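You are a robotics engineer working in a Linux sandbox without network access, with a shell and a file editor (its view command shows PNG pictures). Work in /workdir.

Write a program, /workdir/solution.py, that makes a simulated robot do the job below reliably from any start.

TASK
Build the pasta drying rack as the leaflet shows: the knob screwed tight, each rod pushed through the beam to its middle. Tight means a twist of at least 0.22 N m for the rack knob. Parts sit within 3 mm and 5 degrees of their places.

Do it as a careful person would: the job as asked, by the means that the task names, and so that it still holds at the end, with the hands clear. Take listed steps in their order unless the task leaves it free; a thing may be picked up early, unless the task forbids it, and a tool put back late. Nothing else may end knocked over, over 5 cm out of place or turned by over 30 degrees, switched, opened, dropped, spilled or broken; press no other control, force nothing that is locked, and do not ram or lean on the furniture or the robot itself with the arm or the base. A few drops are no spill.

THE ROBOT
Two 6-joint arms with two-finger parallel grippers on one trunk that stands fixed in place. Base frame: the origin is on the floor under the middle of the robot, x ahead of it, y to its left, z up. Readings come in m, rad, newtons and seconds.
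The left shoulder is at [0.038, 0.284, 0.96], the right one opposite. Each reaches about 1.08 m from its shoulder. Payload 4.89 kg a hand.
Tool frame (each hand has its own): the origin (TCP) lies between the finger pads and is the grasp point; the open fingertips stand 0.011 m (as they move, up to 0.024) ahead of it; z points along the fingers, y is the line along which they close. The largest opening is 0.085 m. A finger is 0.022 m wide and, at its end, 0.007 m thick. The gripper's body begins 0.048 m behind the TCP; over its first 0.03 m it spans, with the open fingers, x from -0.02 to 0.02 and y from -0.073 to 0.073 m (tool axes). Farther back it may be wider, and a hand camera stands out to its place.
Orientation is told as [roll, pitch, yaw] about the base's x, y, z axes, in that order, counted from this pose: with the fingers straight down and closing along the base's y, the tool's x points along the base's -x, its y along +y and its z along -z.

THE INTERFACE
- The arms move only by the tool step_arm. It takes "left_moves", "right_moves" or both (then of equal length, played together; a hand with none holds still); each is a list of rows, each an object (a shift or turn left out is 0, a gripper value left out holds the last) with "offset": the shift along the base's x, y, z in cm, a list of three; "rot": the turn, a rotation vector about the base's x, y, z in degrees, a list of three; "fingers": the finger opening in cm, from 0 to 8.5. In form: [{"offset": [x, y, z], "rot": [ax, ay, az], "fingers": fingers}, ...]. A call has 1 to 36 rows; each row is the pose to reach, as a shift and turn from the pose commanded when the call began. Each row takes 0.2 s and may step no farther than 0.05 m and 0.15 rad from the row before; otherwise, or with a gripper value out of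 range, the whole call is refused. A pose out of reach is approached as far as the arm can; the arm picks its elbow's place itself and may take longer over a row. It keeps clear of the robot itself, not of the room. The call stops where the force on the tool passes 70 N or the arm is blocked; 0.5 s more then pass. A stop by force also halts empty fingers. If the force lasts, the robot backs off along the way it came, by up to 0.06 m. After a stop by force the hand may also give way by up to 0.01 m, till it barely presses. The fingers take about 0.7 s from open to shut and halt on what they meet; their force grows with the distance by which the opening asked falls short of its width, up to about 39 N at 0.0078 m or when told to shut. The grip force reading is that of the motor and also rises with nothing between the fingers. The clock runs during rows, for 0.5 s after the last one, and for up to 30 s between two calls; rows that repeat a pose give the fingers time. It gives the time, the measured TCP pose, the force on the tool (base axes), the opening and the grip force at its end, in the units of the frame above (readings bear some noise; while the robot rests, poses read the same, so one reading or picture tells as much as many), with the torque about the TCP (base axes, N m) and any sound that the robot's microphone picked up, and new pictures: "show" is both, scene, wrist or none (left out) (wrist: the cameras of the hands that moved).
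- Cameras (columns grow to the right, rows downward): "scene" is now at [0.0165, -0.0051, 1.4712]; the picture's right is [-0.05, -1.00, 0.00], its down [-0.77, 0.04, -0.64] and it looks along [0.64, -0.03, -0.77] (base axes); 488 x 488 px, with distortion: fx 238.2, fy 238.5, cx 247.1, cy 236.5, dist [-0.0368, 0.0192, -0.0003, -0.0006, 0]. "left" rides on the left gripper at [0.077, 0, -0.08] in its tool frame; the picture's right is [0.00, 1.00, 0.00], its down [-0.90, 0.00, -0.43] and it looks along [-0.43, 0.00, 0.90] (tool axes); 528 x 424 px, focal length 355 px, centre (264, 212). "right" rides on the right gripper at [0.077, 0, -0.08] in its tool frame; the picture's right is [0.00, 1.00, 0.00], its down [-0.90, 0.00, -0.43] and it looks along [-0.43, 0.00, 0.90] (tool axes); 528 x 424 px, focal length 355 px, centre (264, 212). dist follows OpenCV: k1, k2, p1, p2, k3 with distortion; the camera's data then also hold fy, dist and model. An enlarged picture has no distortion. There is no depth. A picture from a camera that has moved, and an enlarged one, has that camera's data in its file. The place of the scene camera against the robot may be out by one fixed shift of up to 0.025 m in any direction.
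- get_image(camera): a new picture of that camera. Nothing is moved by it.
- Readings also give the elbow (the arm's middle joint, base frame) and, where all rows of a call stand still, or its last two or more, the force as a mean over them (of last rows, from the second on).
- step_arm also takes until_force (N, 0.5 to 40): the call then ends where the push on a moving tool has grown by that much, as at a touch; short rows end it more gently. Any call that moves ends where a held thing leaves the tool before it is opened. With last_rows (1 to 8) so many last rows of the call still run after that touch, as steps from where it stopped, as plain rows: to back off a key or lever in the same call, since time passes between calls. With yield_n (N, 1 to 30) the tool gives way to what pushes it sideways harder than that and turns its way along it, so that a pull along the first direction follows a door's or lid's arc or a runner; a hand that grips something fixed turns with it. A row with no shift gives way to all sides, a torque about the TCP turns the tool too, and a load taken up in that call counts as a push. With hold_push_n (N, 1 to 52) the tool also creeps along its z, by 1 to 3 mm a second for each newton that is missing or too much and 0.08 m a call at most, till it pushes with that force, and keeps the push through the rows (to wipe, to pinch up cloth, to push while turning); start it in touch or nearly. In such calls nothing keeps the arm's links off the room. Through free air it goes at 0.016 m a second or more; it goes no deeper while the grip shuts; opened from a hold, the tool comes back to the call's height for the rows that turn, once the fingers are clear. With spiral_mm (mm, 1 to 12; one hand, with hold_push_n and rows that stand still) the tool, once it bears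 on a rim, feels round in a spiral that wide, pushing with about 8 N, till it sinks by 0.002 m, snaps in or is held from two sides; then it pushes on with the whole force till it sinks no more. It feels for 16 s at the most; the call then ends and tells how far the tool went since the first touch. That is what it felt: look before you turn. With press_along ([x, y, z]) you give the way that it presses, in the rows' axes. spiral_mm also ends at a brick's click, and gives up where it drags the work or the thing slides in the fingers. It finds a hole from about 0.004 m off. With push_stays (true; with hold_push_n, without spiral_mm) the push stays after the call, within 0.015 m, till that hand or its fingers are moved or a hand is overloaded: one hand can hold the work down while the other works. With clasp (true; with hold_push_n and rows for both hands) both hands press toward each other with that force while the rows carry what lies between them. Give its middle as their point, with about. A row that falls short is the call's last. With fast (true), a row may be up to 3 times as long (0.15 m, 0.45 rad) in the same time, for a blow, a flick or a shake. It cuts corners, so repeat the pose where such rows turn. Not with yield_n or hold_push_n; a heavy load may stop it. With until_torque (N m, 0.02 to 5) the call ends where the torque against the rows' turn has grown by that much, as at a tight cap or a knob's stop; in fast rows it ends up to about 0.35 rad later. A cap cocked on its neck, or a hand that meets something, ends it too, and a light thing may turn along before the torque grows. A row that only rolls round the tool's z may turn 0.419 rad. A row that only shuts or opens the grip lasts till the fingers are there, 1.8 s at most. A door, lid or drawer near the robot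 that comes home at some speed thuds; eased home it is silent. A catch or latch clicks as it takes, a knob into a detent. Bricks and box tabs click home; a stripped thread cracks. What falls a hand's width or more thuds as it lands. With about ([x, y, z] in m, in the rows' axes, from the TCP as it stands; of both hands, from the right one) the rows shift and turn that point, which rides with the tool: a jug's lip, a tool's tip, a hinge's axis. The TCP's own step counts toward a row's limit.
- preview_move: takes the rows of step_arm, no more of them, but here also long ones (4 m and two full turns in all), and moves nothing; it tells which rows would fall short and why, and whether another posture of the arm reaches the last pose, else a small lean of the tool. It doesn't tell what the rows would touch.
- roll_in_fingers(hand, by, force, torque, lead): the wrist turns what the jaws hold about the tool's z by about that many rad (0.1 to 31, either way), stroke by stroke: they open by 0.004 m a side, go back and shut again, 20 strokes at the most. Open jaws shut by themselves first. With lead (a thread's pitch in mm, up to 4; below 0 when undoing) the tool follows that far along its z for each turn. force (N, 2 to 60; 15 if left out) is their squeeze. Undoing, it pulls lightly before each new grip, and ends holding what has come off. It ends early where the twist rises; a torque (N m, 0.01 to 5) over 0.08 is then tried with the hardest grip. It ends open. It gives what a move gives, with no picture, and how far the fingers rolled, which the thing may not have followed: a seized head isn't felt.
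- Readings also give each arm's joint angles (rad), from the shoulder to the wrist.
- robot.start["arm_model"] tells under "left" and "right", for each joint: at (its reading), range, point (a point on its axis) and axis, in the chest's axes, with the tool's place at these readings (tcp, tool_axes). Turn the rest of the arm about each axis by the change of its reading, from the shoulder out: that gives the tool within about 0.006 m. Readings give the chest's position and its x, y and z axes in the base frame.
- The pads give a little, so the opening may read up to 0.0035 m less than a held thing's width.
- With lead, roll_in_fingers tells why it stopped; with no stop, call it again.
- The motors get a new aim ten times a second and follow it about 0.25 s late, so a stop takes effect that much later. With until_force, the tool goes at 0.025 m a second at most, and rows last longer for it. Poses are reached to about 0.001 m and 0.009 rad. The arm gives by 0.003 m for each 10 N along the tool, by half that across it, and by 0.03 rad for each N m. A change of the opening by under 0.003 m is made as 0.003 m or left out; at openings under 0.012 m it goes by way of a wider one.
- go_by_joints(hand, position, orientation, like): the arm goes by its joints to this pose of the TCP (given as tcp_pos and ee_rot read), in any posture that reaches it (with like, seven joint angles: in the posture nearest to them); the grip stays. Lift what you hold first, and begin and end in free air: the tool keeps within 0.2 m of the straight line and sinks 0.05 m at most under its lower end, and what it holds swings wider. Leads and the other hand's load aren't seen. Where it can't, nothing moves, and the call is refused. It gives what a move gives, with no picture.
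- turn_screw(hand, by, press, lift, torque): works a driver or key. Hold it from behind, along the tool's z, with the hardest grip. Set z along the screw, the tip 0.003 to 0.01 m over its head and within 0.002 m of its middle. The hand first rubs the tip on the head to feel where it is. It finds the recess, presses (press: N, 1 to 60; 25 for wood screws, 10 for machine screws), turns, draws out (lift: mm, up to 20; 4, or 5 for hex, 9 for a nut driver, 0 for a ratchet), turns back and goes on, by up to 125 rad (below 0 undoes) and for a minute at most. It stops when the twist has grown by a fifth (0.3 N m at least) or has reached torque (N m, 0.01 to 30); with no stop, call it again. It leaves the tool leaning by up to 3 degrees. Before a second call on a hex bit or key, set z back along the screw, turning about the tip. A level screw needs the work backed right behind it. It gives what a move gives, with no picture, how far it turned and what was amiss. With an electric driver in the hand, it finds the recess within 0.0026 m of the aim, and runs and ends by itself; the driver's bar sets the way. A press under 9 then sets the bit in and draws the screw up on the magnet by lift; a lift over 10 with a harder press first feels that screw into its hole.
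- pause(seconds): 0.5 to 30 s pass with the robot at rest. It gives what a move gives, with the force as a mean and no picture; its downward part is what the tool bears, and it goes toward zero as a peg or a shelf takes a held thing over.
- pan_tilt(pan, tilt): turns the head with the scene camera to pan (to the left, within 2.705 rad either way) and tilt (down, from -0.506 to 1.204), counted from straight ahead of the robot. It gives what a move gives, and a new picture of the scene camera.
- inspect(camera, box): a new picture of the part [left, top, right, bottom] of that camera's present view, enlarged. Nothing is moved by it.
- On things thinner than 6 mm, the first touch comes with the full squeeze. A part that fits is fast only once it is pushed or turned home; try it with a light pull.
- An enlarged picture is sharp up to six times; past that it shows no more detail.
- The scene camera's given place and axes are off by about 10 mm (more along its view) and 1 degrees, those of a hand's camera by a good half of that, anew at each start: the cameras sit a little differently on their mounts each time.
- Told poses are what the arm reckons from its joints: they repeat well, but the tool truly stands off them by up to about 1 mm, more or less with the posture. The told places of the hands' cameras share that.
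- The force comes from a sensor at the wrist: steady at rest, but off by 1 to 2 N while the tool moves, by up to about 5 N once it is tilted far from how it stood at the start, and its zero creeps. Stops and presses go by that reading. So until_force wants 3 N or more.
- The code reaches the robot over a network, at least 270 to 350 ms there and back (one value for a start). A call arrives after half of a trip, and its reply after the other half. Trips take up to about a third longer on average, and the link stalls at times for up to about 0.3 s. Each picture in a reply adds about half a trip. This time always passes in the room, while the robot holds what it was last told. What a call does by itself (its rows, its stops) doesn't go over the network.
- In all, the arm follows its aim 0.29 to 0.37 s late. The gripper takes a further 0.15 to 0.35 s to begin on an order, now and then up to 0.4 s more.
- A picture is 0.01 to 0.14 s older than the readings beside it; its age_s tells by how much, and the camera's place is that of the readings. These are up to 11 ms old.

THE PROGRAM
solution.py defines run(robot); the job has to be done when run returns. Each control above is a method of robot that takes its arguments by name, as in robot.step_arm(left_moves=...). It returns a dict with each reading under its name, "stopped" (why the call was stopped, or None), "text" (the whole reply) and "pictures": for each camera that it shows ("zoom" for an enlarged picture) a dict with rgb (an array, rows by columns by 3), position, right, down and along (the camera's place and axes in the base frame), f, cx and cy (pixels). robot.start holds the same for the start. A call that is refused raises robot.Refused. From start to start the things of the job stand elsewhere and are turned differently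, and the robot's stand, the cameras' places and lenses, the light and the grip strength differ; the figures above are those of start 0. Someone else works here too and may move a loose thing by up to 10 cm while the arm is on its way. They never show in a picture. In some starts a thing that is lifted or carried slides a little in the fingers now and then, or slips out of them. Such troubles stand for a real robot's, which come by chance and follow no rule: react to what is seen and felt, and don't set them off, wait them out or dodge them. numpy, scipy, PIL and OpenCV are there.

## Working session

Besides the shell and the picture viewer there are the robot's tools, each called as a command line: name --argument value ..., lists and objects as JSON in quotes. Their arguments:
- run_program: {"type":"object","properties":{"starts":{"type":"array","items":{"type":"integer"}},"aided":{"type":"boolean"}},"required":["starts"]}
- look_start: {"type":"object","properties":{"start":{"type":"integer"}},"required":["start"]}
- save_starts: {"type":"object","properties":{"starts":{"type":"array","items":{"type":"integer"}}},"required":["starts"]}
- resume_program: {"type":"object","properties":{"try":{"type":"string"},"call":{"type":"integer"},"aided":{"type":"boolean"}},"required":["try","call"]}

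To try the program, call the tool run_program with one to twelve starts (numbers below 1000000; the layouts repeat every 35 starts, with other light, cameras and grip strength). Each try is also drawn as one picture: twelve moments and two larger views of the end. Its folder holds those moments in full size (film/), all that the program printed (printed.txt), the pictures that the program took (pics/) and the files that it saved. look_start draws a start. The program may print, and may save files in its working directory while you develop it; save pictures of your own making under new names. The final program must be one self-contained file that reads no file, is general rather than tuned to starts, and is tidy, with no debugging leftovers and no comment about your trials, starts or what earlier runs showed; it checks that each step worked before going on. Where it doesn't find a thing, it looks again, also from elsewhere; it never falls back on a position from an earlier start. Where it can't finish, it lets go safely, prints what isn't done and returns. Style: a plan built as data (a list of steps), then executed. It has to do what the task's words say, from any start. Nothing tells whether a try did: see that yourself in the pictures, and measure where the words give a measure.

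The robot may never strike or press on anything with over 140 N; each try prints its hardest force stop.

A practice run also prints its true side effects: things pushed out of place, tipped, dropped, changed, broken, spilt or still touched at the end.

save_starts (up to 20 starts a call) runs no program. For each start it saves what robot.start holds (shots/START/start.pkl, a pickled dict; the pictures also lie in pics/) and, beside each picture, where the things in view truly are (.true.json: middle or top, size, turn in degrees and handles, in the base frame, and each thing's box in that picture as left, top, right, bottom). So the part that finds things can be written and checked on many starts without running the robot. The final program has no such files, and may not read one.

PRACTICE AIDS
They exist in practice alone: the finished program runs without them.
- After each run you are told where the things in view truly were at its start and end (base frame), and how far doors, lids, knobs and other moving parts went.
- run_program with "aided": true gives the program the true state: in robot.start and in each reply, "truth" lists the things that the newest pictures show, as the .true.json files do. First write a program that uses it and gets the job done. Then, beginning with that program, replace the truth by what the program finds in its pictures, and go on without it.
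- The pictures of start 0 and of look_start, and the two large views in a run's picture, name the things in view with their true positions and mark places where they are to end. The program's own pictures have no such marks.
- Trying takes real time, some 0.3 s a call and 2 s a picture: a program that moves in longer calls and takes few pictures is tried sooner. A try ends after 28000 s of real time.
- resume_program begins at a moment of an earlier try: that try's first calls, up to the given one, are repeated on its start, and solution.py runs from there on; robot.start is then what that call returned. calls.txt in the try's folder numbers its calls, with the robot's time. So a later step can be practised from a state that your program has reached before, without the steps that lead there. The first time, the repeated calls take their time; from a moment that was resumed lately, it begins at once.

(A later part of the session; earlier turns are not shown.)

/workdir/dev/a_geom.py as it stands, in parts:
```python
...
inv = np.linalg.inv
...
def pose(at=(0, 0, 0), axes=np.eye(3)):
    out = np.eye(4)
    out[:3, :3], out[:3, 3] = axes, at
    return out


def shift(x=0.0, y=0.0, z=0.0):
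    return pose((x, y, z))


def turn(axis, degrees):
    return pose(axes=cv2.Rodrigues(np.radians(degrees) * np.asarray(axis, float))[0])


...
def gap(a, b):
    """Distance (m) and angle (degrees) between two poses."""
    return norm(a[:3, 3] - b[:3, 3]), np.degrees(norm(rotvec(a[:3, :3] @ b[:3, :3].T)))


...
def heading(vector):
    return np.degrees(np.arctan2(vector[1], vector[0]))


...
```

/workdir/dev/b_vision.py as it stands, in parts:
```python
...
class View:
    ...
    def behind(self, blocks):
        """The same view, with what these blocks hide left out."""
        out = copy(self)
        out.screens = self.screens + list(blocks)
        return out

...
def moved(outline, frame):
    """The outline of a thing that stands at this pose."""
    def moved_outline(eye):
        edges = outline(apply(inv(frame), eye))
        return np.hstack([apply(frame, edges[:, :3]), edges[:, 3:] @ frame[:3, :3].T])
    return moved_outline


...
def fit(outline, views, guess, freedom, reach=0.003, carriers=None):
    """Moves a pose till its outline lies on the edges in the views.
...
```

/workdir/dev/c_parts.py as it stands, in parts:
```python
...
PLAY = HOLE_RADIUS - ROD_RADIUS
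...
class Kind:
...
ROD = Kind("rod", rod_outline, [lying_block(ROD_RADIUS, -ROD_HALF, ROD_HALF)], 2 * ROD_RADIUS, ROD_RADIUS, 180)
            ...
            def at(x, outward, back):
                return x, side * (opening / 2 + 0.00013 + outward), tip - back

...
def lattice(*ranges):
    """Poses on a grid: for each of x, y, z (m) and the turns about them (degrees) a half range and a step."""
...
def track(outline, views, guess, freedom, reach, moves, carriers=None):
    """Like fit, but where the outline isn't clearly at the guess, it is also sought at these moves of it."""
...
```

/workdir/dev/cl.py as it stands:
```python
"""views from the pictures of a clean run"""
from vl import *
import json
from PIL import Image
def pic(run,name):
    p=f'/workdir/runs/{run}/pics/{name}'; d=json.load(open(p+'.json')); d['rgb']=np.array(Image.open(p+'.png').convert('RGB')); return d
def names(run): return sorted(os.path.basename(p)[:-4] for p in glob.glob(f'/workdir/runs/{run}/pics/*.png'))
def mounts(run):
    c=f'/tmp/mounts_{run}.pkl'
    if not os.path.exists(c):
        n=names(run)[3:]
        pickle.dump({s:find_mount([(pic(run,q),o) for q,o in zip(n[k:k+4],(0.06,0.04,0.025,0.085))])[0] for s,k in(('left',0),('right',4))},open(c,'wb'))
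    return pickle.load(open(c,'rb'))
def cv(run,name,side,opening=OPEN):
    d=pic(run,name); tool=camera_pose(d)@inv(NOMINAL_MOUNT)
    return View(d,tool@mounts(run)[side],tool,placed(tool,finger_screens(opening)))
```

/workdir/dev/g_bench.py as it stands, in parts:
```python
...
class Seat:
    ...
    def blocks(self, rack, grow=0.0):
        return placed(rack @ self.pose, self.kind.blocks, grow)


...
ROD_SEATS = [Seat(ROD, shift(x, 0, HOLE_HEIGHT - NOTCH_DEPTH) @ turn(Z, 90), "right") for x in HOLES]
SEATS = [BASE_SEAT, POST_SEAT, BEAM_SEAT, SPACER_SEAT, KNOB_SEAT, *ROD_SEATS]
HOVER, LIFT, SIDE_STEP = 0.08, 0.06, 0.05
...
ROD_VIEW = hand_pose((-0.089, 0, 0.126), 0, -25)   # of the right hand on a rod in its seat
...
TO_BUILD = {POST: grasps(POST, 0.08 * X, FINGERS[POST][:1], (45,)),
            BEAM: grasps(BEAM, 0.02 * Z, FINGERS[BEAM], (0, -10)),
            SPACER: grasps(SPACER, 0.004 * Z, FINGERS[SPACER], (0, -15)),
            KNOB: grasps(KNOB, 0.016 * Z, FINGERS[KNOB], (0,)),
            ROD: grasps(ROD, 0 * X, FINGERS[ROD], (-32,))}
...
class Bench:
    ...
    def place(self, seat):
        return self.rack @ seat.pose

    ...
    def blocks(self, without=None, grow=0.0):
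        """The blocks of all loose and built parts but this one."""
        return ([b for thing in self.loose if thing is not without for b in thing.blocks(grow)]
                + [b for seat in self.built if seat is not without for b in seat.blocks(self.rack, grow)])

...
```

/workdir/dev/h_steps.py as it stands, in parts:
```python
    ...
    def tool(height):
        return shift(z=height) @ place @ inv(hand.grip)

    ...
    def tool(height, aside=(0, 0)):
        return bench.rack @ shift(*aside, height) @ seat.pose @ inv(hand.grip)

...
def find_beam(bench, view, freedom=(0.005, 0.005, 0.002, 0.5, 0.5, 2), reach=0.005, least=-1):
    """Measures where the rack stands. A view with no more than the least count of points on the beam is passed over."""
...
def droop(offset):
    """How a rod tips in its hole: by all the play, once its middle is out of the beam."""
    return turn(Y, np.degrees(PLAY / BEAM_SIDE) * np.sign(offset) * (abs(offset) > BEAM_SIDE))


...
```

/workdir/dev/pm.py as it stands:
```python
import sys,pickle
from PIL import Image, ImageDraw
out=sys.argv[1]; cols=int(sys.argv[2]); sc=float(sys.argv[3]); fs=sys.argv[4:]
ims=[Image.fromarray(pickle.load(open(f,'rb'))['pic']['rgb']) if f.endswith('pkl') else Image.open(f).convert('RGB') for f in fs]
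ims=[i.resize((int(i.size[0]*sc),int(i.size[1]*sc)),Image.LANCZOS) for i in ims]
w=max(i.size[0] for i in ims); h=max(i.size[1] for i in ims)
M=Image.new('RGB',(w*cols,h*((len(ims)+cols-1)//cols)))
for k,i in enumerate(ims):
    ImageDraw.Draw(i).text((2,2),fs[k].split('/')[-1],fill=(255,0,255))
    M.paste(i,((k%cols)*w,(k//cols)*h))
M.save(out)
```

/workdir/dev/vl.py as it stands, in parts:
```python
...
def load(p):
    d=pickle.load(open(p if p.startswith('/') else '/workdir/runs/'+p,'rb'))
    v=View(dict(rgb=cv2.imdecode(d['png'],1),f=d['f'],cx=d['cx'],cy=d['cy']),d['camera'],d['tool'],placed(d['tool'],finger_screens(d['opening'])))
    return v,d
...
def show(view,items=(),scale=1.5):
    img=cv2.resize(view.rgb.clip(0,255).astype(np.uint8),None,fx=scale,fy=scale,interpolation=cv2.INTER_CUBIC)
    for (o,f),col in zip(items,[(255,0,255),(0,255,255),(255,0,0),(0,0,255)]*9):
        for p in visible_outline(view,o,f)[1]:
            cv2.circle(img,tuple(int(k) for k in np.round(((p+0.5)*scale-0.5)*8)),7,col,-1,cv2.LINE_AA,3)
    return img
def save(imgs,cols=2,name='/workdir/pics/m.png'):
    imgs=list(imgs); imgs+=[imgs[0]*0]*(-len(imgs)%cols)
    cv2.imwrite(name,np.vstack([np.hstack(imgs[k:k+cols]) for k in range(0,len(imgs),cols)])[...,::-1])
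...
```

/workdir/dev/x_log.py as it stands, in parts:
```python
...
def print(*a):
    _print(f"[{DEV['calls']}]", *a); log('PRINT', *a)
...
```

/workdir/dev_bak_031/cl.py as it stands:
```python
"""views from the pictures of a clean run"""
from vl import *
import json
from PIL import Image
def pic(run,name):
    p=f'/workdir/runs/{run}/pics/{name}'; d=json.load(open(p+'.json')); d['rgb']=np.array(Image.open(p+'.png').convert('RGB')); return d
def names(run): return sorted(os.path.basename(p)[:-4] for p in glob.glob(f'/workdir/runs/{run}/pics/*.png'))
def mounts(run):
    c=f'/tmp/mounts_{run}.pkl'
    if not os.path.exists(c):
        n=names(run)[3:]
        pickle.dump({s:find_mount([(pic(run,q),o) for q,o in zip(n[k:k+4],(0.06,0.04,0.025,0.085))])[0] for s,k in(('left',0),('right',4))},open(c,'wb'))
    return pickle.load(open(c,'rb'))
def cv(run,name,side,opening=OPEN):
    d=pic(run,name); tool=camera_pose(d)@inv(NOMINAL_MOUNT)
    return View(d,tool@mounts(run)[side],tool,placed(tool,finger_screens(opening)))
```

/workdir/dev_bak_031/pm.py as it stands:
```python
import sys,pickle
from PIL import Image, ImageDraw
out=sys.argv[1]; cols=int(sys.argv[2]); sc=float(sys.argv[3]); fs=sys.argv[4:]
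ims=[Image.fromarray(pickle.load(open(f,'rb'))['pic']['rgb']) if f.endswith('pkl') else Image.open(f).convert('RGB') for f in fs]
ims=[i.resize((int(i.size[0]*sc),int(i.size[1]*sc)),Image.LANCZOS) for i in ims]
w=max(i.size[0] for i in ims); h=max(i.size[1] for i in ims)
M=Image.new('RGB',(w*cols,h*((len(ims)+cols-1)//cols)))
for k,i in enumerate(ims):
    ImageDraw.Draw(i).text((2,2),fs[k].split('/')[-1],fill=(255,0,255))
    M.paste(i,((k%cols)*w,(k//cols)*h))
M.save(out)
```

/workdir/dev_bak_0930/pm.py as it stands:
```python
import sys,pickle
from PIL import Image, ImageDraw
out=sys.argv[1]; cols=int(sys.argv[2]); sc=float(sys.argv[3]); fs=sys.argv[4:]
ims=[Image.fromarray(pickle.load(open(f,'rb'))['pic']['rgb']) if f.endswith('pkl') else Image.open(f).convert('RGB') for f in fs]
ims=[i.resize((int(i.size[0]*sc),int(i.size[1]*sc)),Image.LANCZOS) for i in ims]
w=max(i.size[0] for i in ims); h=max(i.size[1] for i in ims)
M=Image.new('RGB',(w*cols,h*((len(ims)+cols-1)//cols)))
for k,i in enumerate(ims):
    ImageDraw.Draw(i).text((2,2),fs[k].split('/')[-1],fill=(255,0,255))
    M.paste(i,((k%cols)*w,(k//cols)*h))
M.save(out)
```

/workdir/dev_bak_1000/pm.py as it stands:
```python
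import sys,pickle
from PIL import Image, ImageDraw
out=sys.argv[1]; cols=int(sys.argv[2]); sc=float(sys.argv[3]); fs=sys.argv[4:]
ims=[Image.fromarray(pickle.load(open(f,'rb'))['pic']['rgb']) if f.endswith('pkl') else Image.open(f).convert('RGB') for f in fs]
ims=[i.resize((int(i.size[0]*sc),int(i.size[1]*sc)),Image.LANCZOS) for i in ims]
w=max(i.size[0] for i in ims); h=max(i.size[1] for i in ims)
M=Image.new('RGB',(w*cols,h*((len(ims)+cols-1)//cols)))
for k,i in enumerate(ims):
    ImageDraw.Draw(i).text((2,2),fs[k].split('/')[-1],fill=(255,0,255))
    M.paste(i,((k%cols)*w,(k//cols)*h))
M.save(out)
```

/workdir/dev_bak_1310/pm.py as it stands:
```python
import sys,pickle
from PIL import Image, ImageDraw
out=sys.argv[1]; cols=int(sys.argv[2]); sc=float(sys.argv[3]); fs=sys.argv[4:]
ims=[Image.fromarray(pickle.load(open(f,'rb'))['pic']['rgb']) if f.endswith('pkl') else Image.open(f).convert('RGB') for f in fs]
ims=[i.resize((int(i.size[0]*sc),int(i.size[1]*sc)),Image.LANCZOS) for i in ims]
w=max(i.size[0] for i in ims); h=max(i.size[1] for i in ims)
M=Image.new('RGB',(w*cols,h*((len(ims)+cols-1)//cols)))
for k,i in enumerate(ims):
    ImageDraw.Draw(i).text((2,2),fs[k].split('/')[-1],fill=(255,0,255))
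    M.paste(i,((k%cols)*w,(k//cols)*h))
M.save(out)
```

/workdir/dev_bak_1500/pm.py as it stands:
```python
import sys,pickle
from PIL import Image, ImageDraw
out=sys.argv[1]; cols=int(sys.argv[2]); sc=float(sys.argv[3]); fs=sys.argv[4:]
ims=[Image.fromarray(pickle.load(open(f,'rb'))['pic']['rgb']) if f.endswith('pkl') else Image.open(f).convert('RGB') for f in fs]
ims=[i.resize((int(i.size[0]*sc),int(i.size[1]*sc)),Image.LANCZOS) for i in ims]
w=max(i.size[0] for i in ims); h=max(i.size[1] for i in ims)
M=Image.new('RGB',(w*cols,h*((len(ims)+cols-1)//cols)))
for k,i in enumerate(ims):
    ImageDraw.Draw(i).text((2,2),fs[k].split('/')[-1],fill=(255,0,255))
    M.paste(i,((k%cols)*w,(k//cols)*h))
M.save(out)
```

View /workdir/pics/m.png

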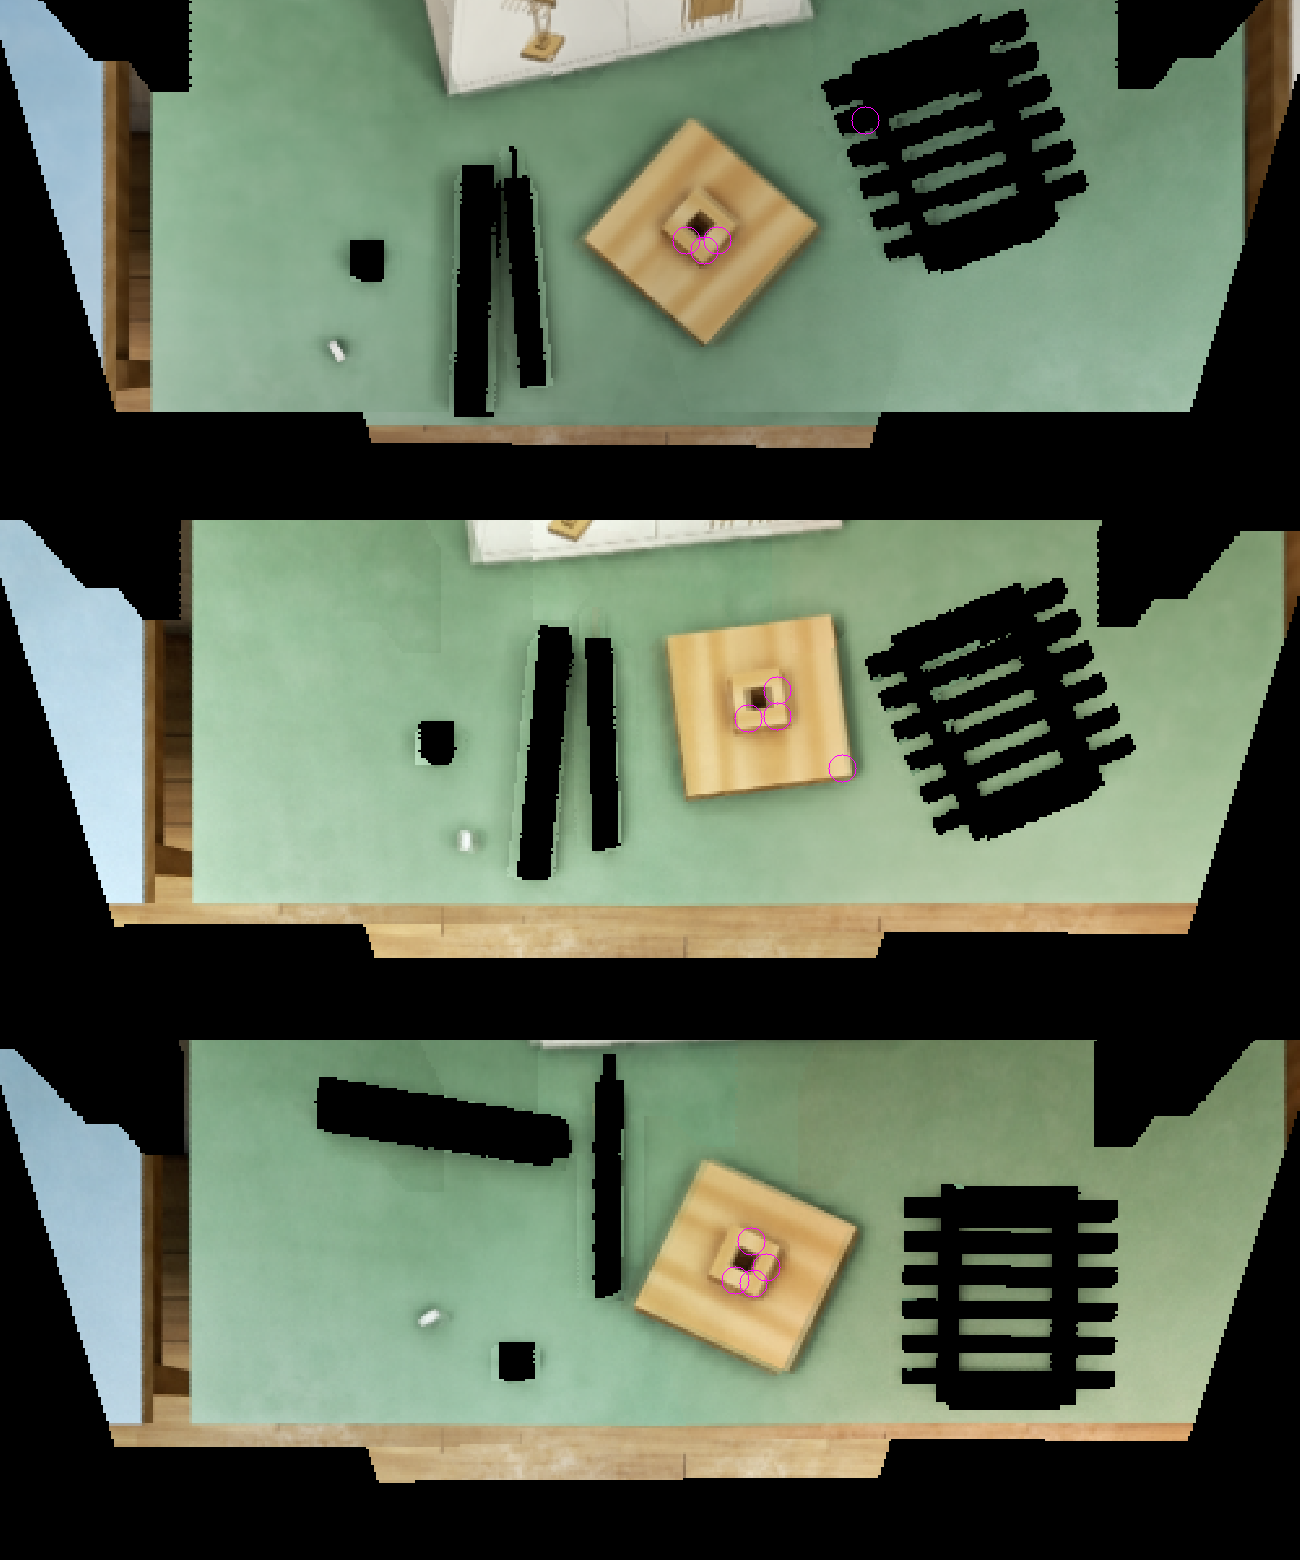

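```bash
cd /workdir/runs/031_start33/pics; python /workdir/dev/pm.py /workdir/pics/m.png 4 0.7 318_zoom.png 323_right.png 331_right.png 335_left.png 337_left.png 341_right.png 782_right.png 784_right.png 786_right.png 788_right.png 819_right.png 821_right.png; cat 788_right.json
```

```text
{"position": [0.6919, -0.0089, 1.1551], "right": [-0.6768, 0.7362, 0.0097], "down": [0.468, 0.42, 0.7775], "along": [0.5683, 0.5307, -0.6288], "f": 355.1, "cx": 264.0, "cy": 212.0, "age_s": 0.047}
```

View /workdir/pics/m.png

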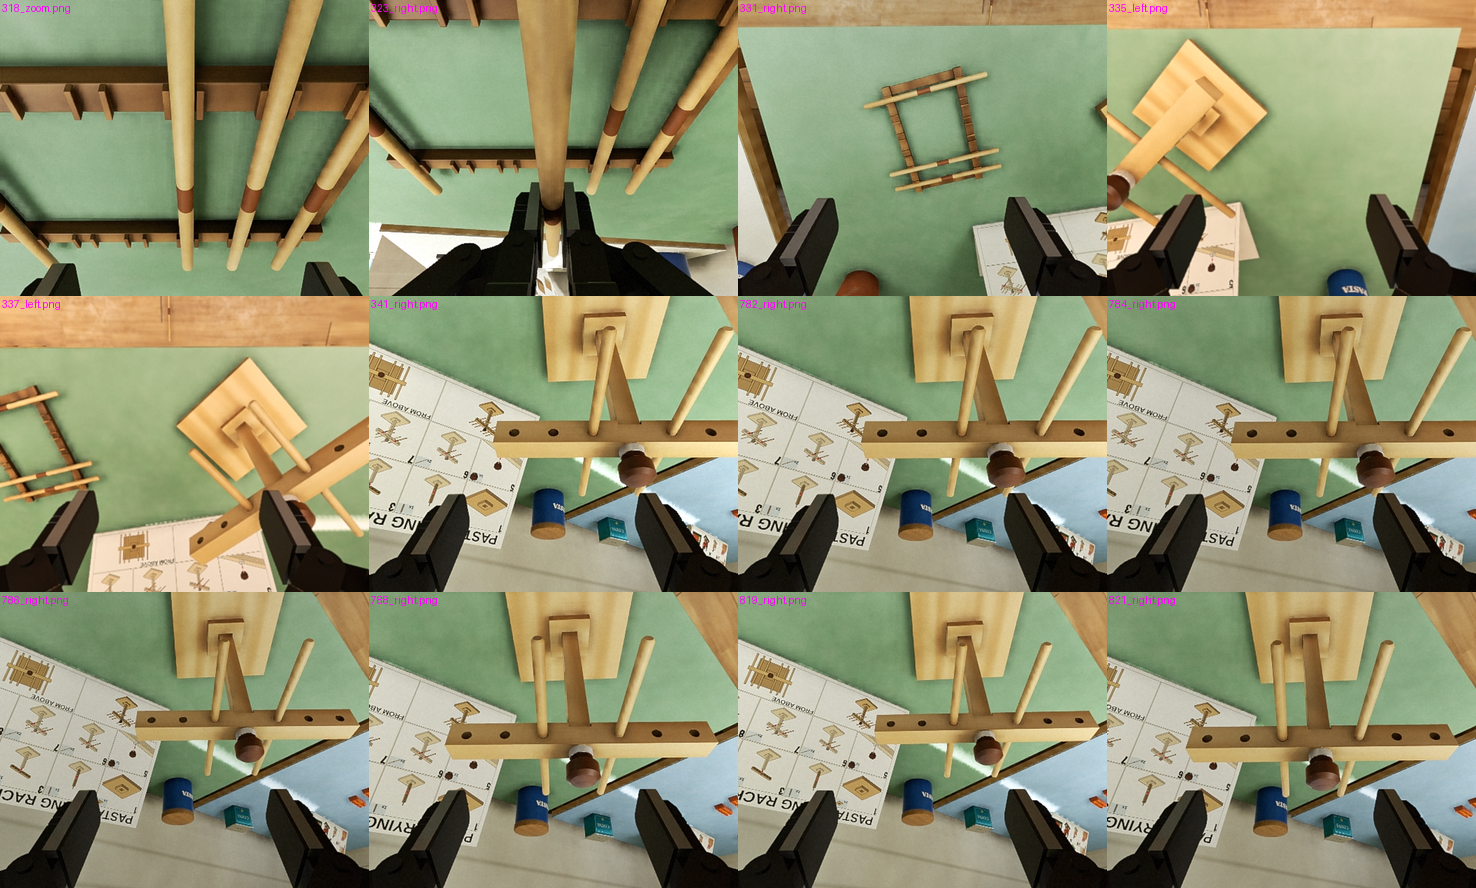

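```bash
cd /workdir/dev; export OMP_NUM_THREADS=1 OPENBLAS_NUM_THREADS=1; sed -n '130,227p' b_vision.py
cat > t_ph.py <<'E'
from cl import *
run='031_start33'
class B(Bench):
    def __init__(s): s.loose=[]; s.built=SEATS[:7]; s.rack=shift(0.821,0.152,0.74+0.006+0.235)@turn(Z,-47)
def trials(views,place):
    out=[]
    for offset in np.r_[-0.12:0.121:0.005, -0.012:0.0121:0.002]:
        o=moved(ROD.outline, shift(offset, 0, -PLAY))
        f=fit(o, views, place @ droop(offset),(0.01, 0, 0, 0, 0.3, 0.7), 0.003)
        out.append((f.support+f.weakest,f.support,f.weakest,f.count,offset+(inv(place)@f.pose)[0,3],o,f.pose))
    return max(out,key=lambda o:o[0])
imgs=[]
for n in ('341','366','401','782','784','786','788','817','819','821'):
    v=cv(run,n+'_right','right'); b=B()
    try: find_beam(b,v)
    except Trouble: print(n,'no beam'); continue
    seat=ROD_SEATS[2]; v=v.behind(b.blocks(seat)); t=trials([v],b.place(seat)); print(n,np.round(t[:5],3))
    imgs.append(show(v,[t[5:]],0.9))
save(imgs[-6:],3)
E
python t_ph.py
```

```text
Match = namedtuple("Match", "points normals targets weights")


def edge_strength(view, pixels, normals, offsets):
    """How sharply the colour changes across each edge sample, at these offsets from it."""
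    along = normals[:, ::-1] * (1, -1)
    grid = (pixels[:, None, None] + offsets[None, :, None, None] * normals[:, None, None]
            + np.array([-1.5, 0, 1.5])[None, None, :, None] * along[:, None, None])
    profile = view.colours(grid).mean(2)
    change = norm(np.gradient(profile, offsets, axis=1), axis=2)
    return change / (30 + profile.mean((1, 2))[:, None]) * 100


def visible_outline(view, outline, frame):
    """Points of the outline that the view shows, their pixels and their normals in the picture."""
    edges = outline(apply(inv(frame), view.camera[:3, 3]))
    points = edges[:, :3]
    pixels = view.pixels(points, frame)
    along = view.pixels(points + 1e-4 * edges[:, 3:], frame) - pixels
    keep = view.sees(apply(frame, points)) & (norm(along, axis=1) > 1e-9)
    along = along[keep] / norm(along[keep], axis=1)[:, None]
    return points[keep], pixels[keep], along[:, ::-1] * (1, -1)


def match(view, outline, frame, reach):
    """For each outline point the nearest clear edge in the picture, within reach (pixels)."""
    points, pixels, normals = visible_outline(view, outline, frame)
    if not len(points):
        return Match(points, normals, pixels, np.zeros(0))
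    offsets = np.arange(-np.ceil(reach) - 1, np.ceil(reach) + 1.1, 0.5)
    strength = edge_strength(view, pixels, normals, offsets)
    inner = strength[:, 1:-1]
    peaks = (inner >= strength[:, :-2]) & (inner > strength[:, 2:]) & (inner > 2.0)
    merit = peaks * np.sqrt(np.minimum(inner, 25)) * np.exp(-0.5 * (offsets[1:-1] / reach) ** 2)
    best, rows = merit.argmax(1) + 1, np.arange(len(points))
    before, top, after = (strength[rows, best + k] for k in (-1, 0, 1))
    found = offsets[best] + 0.25 * (before - after) / np.minimum(before - 2 * top + after, -1e-6)
    weights = (merit.max(1) > 0) * np.minimum(top / 8, 1)
    return Match(points, normals, pixels + np.clip(found, -reach - 1, reach + 1)[:, None] * normals, weights)


def misses(view, found, frame):
    return np.sum((view.pixels(found.points, frame) - found.targets) * found.normals, 1)


def pixels_per_metre(view, outline, frame):
    points = visible_outline(view, outline, frame)[0]
    return view.f / np.median(apply(inv(view.camera) @ frame, points)[:, 2]) if len(points) else view.f


CLEAR, PLAUSIBLE = 0.85, 0.5


class Fit(namedtuple("Fit", "pose support weakest count")):
    """A pose, the share of its outline that edges back, that share for the least sure direction, and its points."""

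    @property
    def quality(self):
        return min(self.support, self.weakest)


def fit(outline, views, guess, freedom, reach=0.003, carriers=None):
    """Moves a pose till its outline lies on the edges in the views.

    freedom is the expected spread of the pose about the guess, along and about its own axes, in m and
    degrees. With carriers, the pose counts from a frame that stood at these poses for the views.
    """
    spread = np.array(freedom, float) * [1, 1, 1, *[np.pi / 180] * 3]
    free = np.flatnonzero(spread)
    carriers = carriers or [np.eye(4)] * len(views)
    outlines = outline if isinstance(outline, list) else [outline] * len(views)
    scales = [pixels_per_metre(v, o, c @ guess) for v, o, c in zip(views, outlines, carriers)]
    now = guess
    for share in (1, 0.7, 0.45, 0.3, 0.18, 0.1, 0.05, 0.05):
        reaches = [np.clip(share * reach * s, 1.5, 45) for s in scales]
        found = [match(v, o, c @ now, r) for v, o, c, r in zip(views, outlines, carriers, reaches)]
        weights = np.concatenate([m.weights for m in found])
        limits = np.concatenate([np.full(len(m.points), r) for m, r in zip(found, reaches)])
        if np.count_nonzero(weights) < 8:
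            return Fit(now, 0.0, 0.0, len(weights))

        def residual(at):
            return np.concatenate([misses(v, m, c @ at) for v, m, c in zip(views, found, carriers)])

        for _ in range(3):
            miss = residual(now)
            slope = np.stack([(residual(now @ twist(1e-5 * np.eye(6)[k])) - miss) / 1e-5 for k in free], 1)
            trust = weights / (1 + (miss / (0.35 * limits)) ** 2) / (0.7 * limits) ** 2
            away = inv(guess) @ now
            away = np.r_[away[:3, 3], rotvec(away)][free]
            pull = 1 / (spread[free] ** 2 + 4 * away ** 2)
            step = np.zeros(6)
            step[free] = -np.linalg.solve(slope.T @ (slope * trust[:, None]) + np.diag(pull),
                                          slope.T @ (trust * miss) + pull * away)
            now = now @ twist(step)
    backed = np.clip(2 * weights - 0.6, 0, 1) * (np.abs(residual(now)) < 0.8 * limits)
    say = (slope[:, free < 2] / max(scales)) ** 2
    return Fit(now, backed.mean(), np.min((backed @ say + 0.5) / (say.sum(0) + 0.5), initial=1), len(weights))
341 [  1.164   0.423   0.741 140.      0.115]
366 no beam
401 [  1.197   0.466   0.732 176.      0.104]
782 [  1.332   0.446   0.886 176.      0.105]
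784 [  1.233   0.385   0.848 176.      0.105]
786 [  1.084   0.368   0.716 176.      0.105]
788 [  1.37    0.492   0.877 139.      0.11 ]
817 [  1.12    0.389   0.731 176.      0.105]
819 [  0.927   0.313   0.613 178.      0.106]
821 [  1.405   0.508   0.897 175.      0.105]
```

View /workdir/pics/m.png

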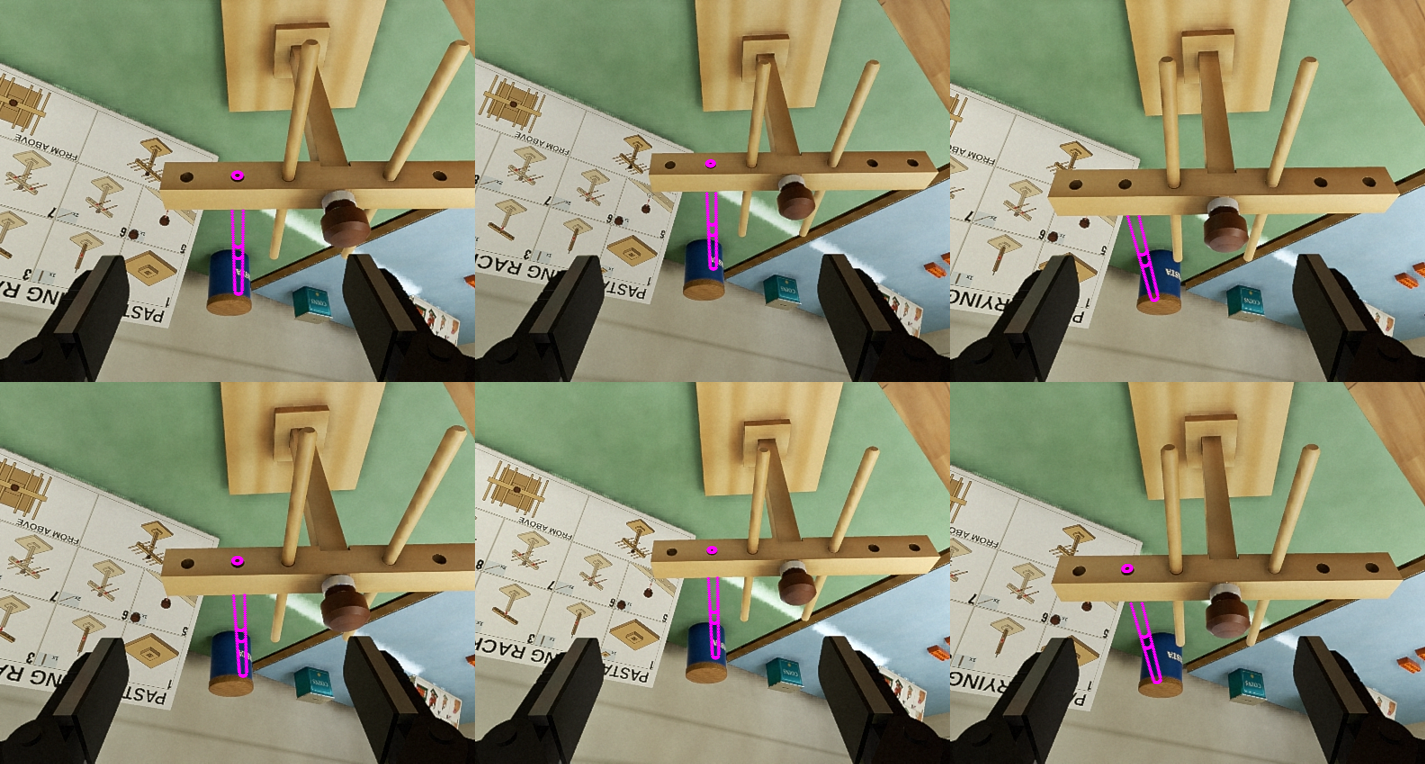

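```bash
cd /workdir/dev; export OMP_NUM_THREADS=1 OPENBLAS_NUM_THREADS=1
cat > t_ph2.py <<'E'
from vl import *
import re
class B(Bench):
    def __init__(s,d): s.loose=[]; s.built=[SEATS[i] for i in d['built']]; s.rack=d['rack']
def trials(views,place):
    out=[]
    for offset in np.r_[-0.12:0.121:0.005, -0.012:0.0121:0.002]:
        f=fit(moved(ROD.outline, shift(offset, 0, -PLAY)), views, place @ droop(offset),(0.01, 0, 0, 0, 0.3, 0.7), 0.003)
        out.append((f.support+f.weakest,f.support,f.weakest,offset+(inv(place)@f.pose)[0,3],offset))
    return np.array(out)
rows=[]; t0=time.time()
for run in sorted(glob.glob('/workdir/runs/027_*')):
    for p in sorted(glob.glob(run+'/v*.pkl')):
        d=pickle.load(open(p,'rb'))
        if d['side']!='right' or d['held'] or d['rack'] is None or len(d['built'])<5: continue
        for k,seat in enumerate(ROD_SEATS):
            if gap(d['rack']@seat.pose@ROD_VIEW,d['tool'])[0]<0.01:
                v,_=load(p); b=B(d)
                try: find_beam(b,v)
                except Trouble: continue
                for s in [seat]+[s for s in ROD_SEATS[k+1:k+3] if s not in b.built][-1:]:
                    rows.append((run[-8:],p[-7:-4],s in b.built,trials([v.behind(b.blocks(s))],b.place(s))))
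    if time.time()-t0>480: break
pickle.dump(rows,open('/tmp/ph.pkl','wb'))
for real in (True,False):
    for lim in (0.121,0.05):
        R=np.array([max(t[t[:,4]<lim],key=lambda o:o[0]) for *_,r,t in rows if r==real])
        print('real' if real else 'empty',lim,len(R),'merit',np.percentile(R[:,0],[0,5,50,95,100]),'support',np.percentile(R[:,1],[0,5,50,95,100]),'offset',np.percentile(R[:,3],[0,50,100]))
E
python t_ph2.py
```

```text
real 0.121 88 merit [1.272 1.482 1.902 1.984 2.   ] support [0.509 0.798 0.95  0.985 1.   ] offset [-0.001  0.001  0.134]
real 0.05 88 merit [1.245 1.482 1.902 1.984 2.   ] support [0.509 0.798 0.95  0.985 1.   ] offset [-0.001  0.001  0.002]
empty 0.121 73 merit [0.    0.    1.016 1.222 1.373] support [0.    0.    0.262 0.411 0.538] offset [-0.12  -0.019  0.123]
empty 0.05 73 merit [0.    0.    0.921 1.197 1.324] support [0.    0.    0.201 0.392 0.538] offset [-0.12  -0.02   0.041]
```

```bash
cd /workdir/dev; export OMP_NUM_THREADS=1 OPENBLAS_NUM_THREADS=1
python - <<'E'
import pickle,numpy as np
np.set_printoptions(precision=3,suppress=True)
for a,b,r,t in pickle.load(open('/tmp/ph.pkl','rb')):
    o=max(t[t[:,4]<0.05],key=lambda o:o[0])
    if r and (o[1]<0.85 or o[0]<1.6) or not r and (o[1]>0.4 or o[0]>1.2): print(a,b,r,o)
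E
cd /workdir/runs; for r in 031_start32 031_start121; do echo $r; ls $r/pics/*.png | sed 's/.*\///;s/.png//' | tail -75 | tr '\n' ' '; echo; done
```

```text
_start70 348 True [ 1.397  0.859  0.538  0.    -0.002]
_start76 245 False [ 1.324  0.538  0.786 -0.093 -0.09 ]
_start76 307 False [ 1.21   0.4    0.81  -0.083 -0.085]
_start78 266 True [1.689 0.787 0.902 0.    0.   ]
_start78 322 True [1.346 0.784 0.563 0.002 0.   ]
_start78 330 True [1.245 0.763 0.482 0.001 0.002]
_start78 410 True [1.417 0.509 0.908 0.    0.   ]
_start81 227 True [ 1.504  0.818  0.686 -0.    -0.002]
_start84 213 True [1.535 0.872 0.663 0.001 0.002]
_start85 344 False [ 1.28   0.387  0.893 -0.082 -0.08 ]
_start86 292 True [1.586 0.907 0.679 0.001 0.   ]
_start88 291 True [1.47  0.74  0.73  0.001 0.   ]
_start89 277 True [1.578 0.845 0.733 0.    0.   ]
_start89 277 False [ 1.144  0.401  0.743 -0.1   -0.1  ]
031_start32
115_right 121_left 127_left 131_left 133_left 134_zoom 142_left 148_left 150_left 152_zoom 155_zoom 157_left 161_left 166_zoom 171_zoom 174_zoom 176_zoom 178_zoom 180_zoom 188_zoom 193_zoom 196_zoom 198_zoom 200_zoom 202_zoom 215_zoom 217_zoom 253_left 259_zoom 265_right 268_right 270_right 271_zoom 285_right 287_zoom 293_right 296_right 298_right 299_zoom 316_right 319_zoom 324_right 328_right 330_right 331_zoom 344_right 347_zoom 352_right 355_right 357_right 358_zoom 374_right 386_right 390_left 392_left 395_right 398_left 405_zoom 411_right 414_right 416_right 417_zoom 434_right 436_zoom 442_right 445_right 447_right 448_zoom 465_right 467_right 469_right 478_right 480_right 482_right 484_right 
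031_start121
144_zoom 146_left 153_left 157_zoom 163_zoom 165_zoom 167_zoom 169_zoom 172_zoom 181_zoom 186_zoom 188_zoom 191_zoom 193_zoom 195_zoom 208_zoom 210_zoom 228_left 235_zoom 237_zoom 239_zoom 244_right 246_right 249_right 250_zoom 267_right 269_zoom 274_right 276_right 278_right 279_zoom 296_right 305_right 307_zoom 312_right 314_right 317_right 318_zoom 334_right 343_right 345_zoom 350_right 353_right 356_right 357_zoom 373_right 382_right 385_zoom 390_right 392_right 394_right 395_zoom 410_right 418_right 425_right 430_right 432_right 439_left 446_zoom 458_right 461_left 463_left 468_right 471_zoom 473_zoom 476_left 482_zoom 488_right 491_right 493_right 494_zoom 510_right 512_right 515_right 517_right 
```

```bash
cd /workdir/runs; python /workdir/dev/pm.py /workdir/pics/m.png 4 0.7 031_start32/pics/{358_zoom,374_right,386_right,395_right}.png 031_start121/pics/{418_right,425_right,430_right,432_right,446_zoom,458_right,471_zoom,482_zoom}.png; sed -n '325,352p' 031_start32/calls.txt | tr '\n' ';'; echo;  sed -n '385,445p' 031_start121/calls.txt | tr '\n' ';'
```

```text
325 906.0 s step_arm;326 908.0 s step_arm;327 908.5 s get_image;328 912.5 s step_arm;329 915.3 s step_arm;330 917.2 s step_arm;331 919.1 s step_arm;332 921.7 s step_arm;333 923.4 s step_arm;334 925.1 s step_arm;335 926.4 s step_arm;336 932.8 s step_arm;337 934.3 s step_arm;338 938.4 s step_arm;339 938.8 s get_image;340 942.9 s step_arm;341 946.8 s step_arm;342 947.2 s get_image;343 950.8 s step_arm;344 951.2 s get_image;345 957.7 s step_arm;346 964.0 s step_arm;347 964.3 s get_image;348 972.2 s step_arm;349 977.5 s step_arm;350 977.9 s get_image;351 984.8 s step_arm;352 989.4 s step_arm;
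385 983.6 s step_arm;386 986.1 s step_arm;387 987.7 s step_arm;388 989.4 s step_arm;389 994.2 s step_arm;390 999.0 s step_arm;391 999.3 s get_image;392 1006.0 s step_arm;393 1010.5 s step_arm;394 1015.3 s step_arm;395 1017.2 s step_arm;396 1021.4 s step_arm;397 1021.7 s inspect;398 1024.1 s step_arm;399 1026.8 s step_arm;400 1028.9 s step_arm;401 1030.7 s step_arm;402 1033.2 s step_arm;403 1035.0 s step_arm;404 1036.7 s step_arm;405 1037.8 s step_arm;406 1044.2 s step_arm;407 1045.5 s step_arm;408 1049.8 s step_arm;409 1050.1 s get_image;410 1054.1 s step_arm;411 1057.8 s step_arm;412 1058.1 s get_image;413 1061.6 s step_arm;414 1061.9 s get_image;415 1068.0 s step_arm;416 1074.2 s step_arm;417 1076.1 s step_arm;418 1076.4 s get_image;419 1086.0 s step_arm;420 1087.8 s step_arm;421 1088.1 s inspect;422 1092.6 s step_arm;423 1092.9 s inspect;424 1098.4 s step_arm;425 1103.2 s step_arm;426 1103.5 s get_image;427 1110.1 s step_arm;428 1114.7 s step_arm;429 1119.4 s step_arm;430 1121.2 s step_arm;431 1125.3 s step_arm;432 1125.6 s inspect;433 1127.3 s step_arm;434 1130.1 s step_arm;435 1132.0 s step_arm;436 1134.2 s step_arm;437 1134.5 s get_image;438 1140.9 s step_arm;439 1142.6 s step_arm;440 1142.9 s get_image;441 1146.8 s step_arm;442 1147.1 s get_image;443 1147.6 s inspect;444 1149.5 s step_arm;445 1151.3 s step_arm;
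```

View /workdir/pics/m.png

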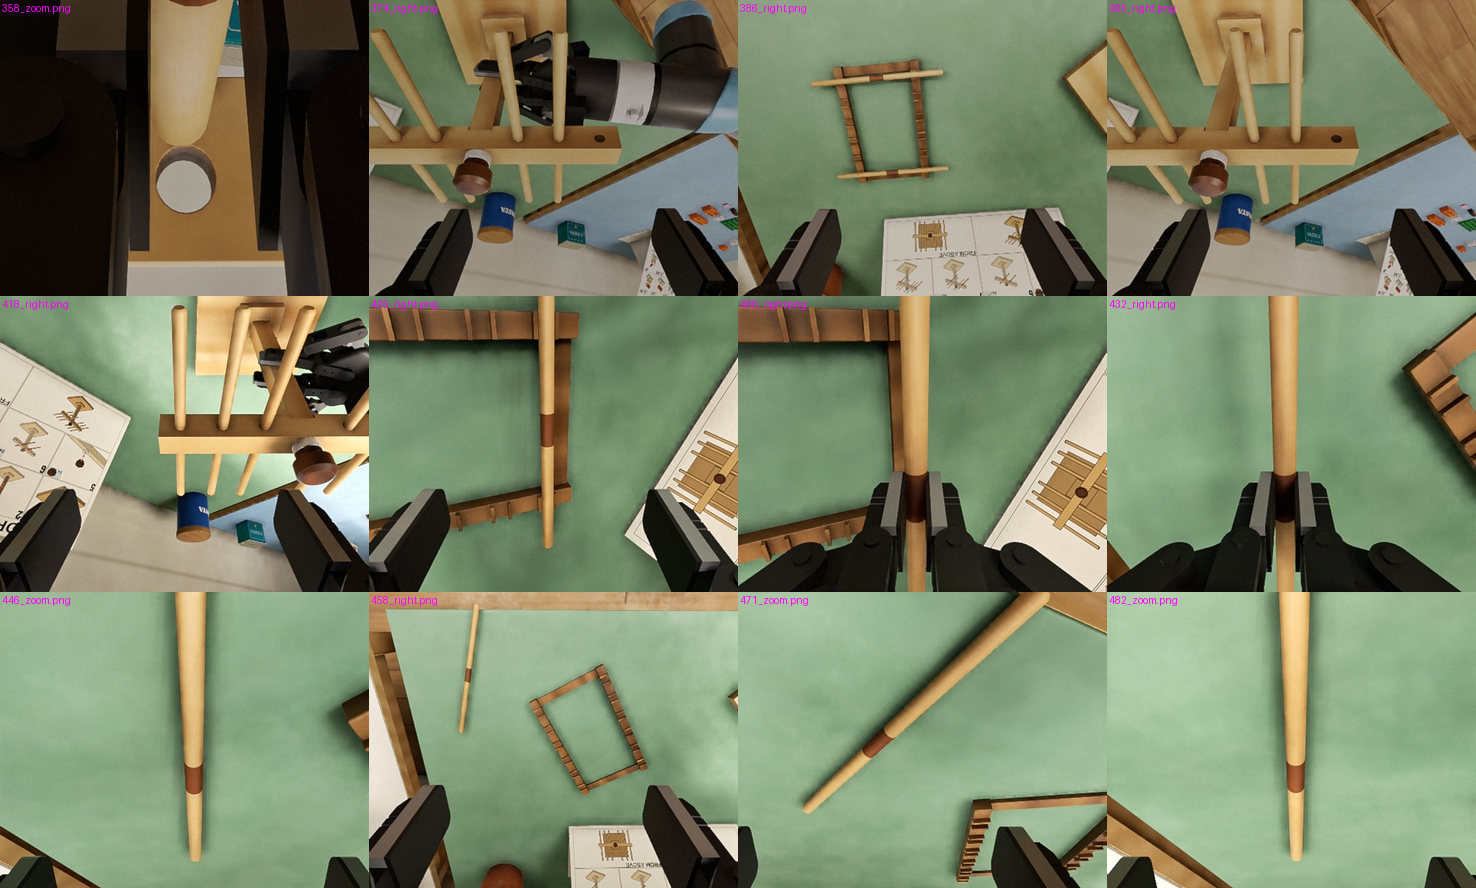

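```bash
cd /workdir/dev; export OMP_NUM_THREADS=1 OPENBLAS_NUM_THREADS=1
cat > t_ph3.py <<'E'
from cl import *
class B(Bench):
    def __init__(s): s.loose=[]; s.built=SEATS[:9]; s.rack=shift(0.763,0.062,0.981)@turn(Z,-46)
def trials(views,place):
    out=[]
    for offset in np.r_[-0.12:0.121:0.005, -0.012:0.0121:0.002]:
        o=moved(ROD.outline, shift(offset, 0, -PLAY))
        f=fit(o, views, place @ droop(offset),(0.01, 0, 0, 0, 0.3, 0.7), 0.003)
        out.append((f.support+f.weakest,f.support,f.weakest,f.count,offset+(inv(place)@f.pose)[0,3],o,f.pose))
    return sorted(out,key=lambda o:-o[0])
imgs=[]; run='031_start32'
for n in ('374','395'):
    v=cv(run,n+'_right','right'); b=B(); find_beam(b,v)
    seat=ROD_SEATS[3]; v=v.behind(b.blocks(seat)); T=trials([v],b.place(seat))
    for t in T[:8]: print(n,np.round(t[:5],3))
    imgs.append(show(v,[T[0][5:]],1.4))
run='031_start121'
for n in ('446','482'):
    v=cv(run,n+'_zoom','right'); print(n,'hand at',v.tool[:3,3],v.tool[:3,1],v.tool[:3,2])
    g=TO_BUILD[ROD][0].tool; at=v.tool@shift(z=HOVER)@inv(g)
    for rise in (0.002,0.0001):
        at[2,3]=0.745
        f=track(ROD.outline,[v],at,(0.005,0.005,rise,0,0.5,2),0.005,lattice((0.012,0.002),(0.012,0.002)))
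        print('  ',f.pose[:3,3],heading(f.pose[:,0]),f.pose[2,0],f[1:])
    imgs.append(show(v,[(ROD.outline,f.pose)],1.4))
save(imgs,2)
E
python t_ph3.py
```

```text
374 [  1.424   0.86    0.564 148.      0.001]
374 [  1.422   0.86    0.562 148.      0.001]
374 [  1.417   0.855   0.563 148.      0.001]
374 [  1.361   0.851   0.51  148.      0.003]
374 [  1.36    0.852   0.507 148.      0.003]
374 [  1.353   0.849   0.504 148.      0.003]
374 [ 1.338  0.749  0.589 88.    -0.106]
374 [  1.215   0.637   0.578 144.      0.126]
395 [  1.966   0.966   1.    148.      0.001]
395 [  1.966   0.966   1.    148.      0.001]
395 [  1.966   0.966   1.    148.      0.001]
395 [ 1.326  0.724  0.602 88.    -0.105]
395 [  1.28    0.821   0.459 148.      0.003]
395 [  1.279   0.821   0.458 148.      0.003]
395 [  1.25    0.744   0.507 132.     -0.029]
395 [  1.246   0.809   0.437 148.      0.003]
446 hand at [ 0.806 -0.435  0.832] [ 0.26   0.966 -0.002] [ 0.51  -0.139 -0.849]
   [ 0.862 -0.45   0.743] -14.921224980258332 0.002721459406505764 (np.float32(1.0), np.float64(1.0), 148)
   [ 0.86  -0.45   0.745] -14.93233259447047 -0.0025873211877859956 (np.float32(1.0), np.float64(1.0), 148)
482 hand at [ 0.725 -0.47   0.833] [ 0.258  0.966 -0.004] [ 0.507 -0.139 -0.851]
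   [ 0.779 -0.484  0.744] -14.923937073641586 0.001258189633645917 (np.float32(1.0), np.float64(1.0), 148)
   [ 0.778 -0.484  0.745] -14.92658249949424 -0.0013888237121607552 (np.float32(0.9932432), np.float64(0.9917005003753201), 148)
```

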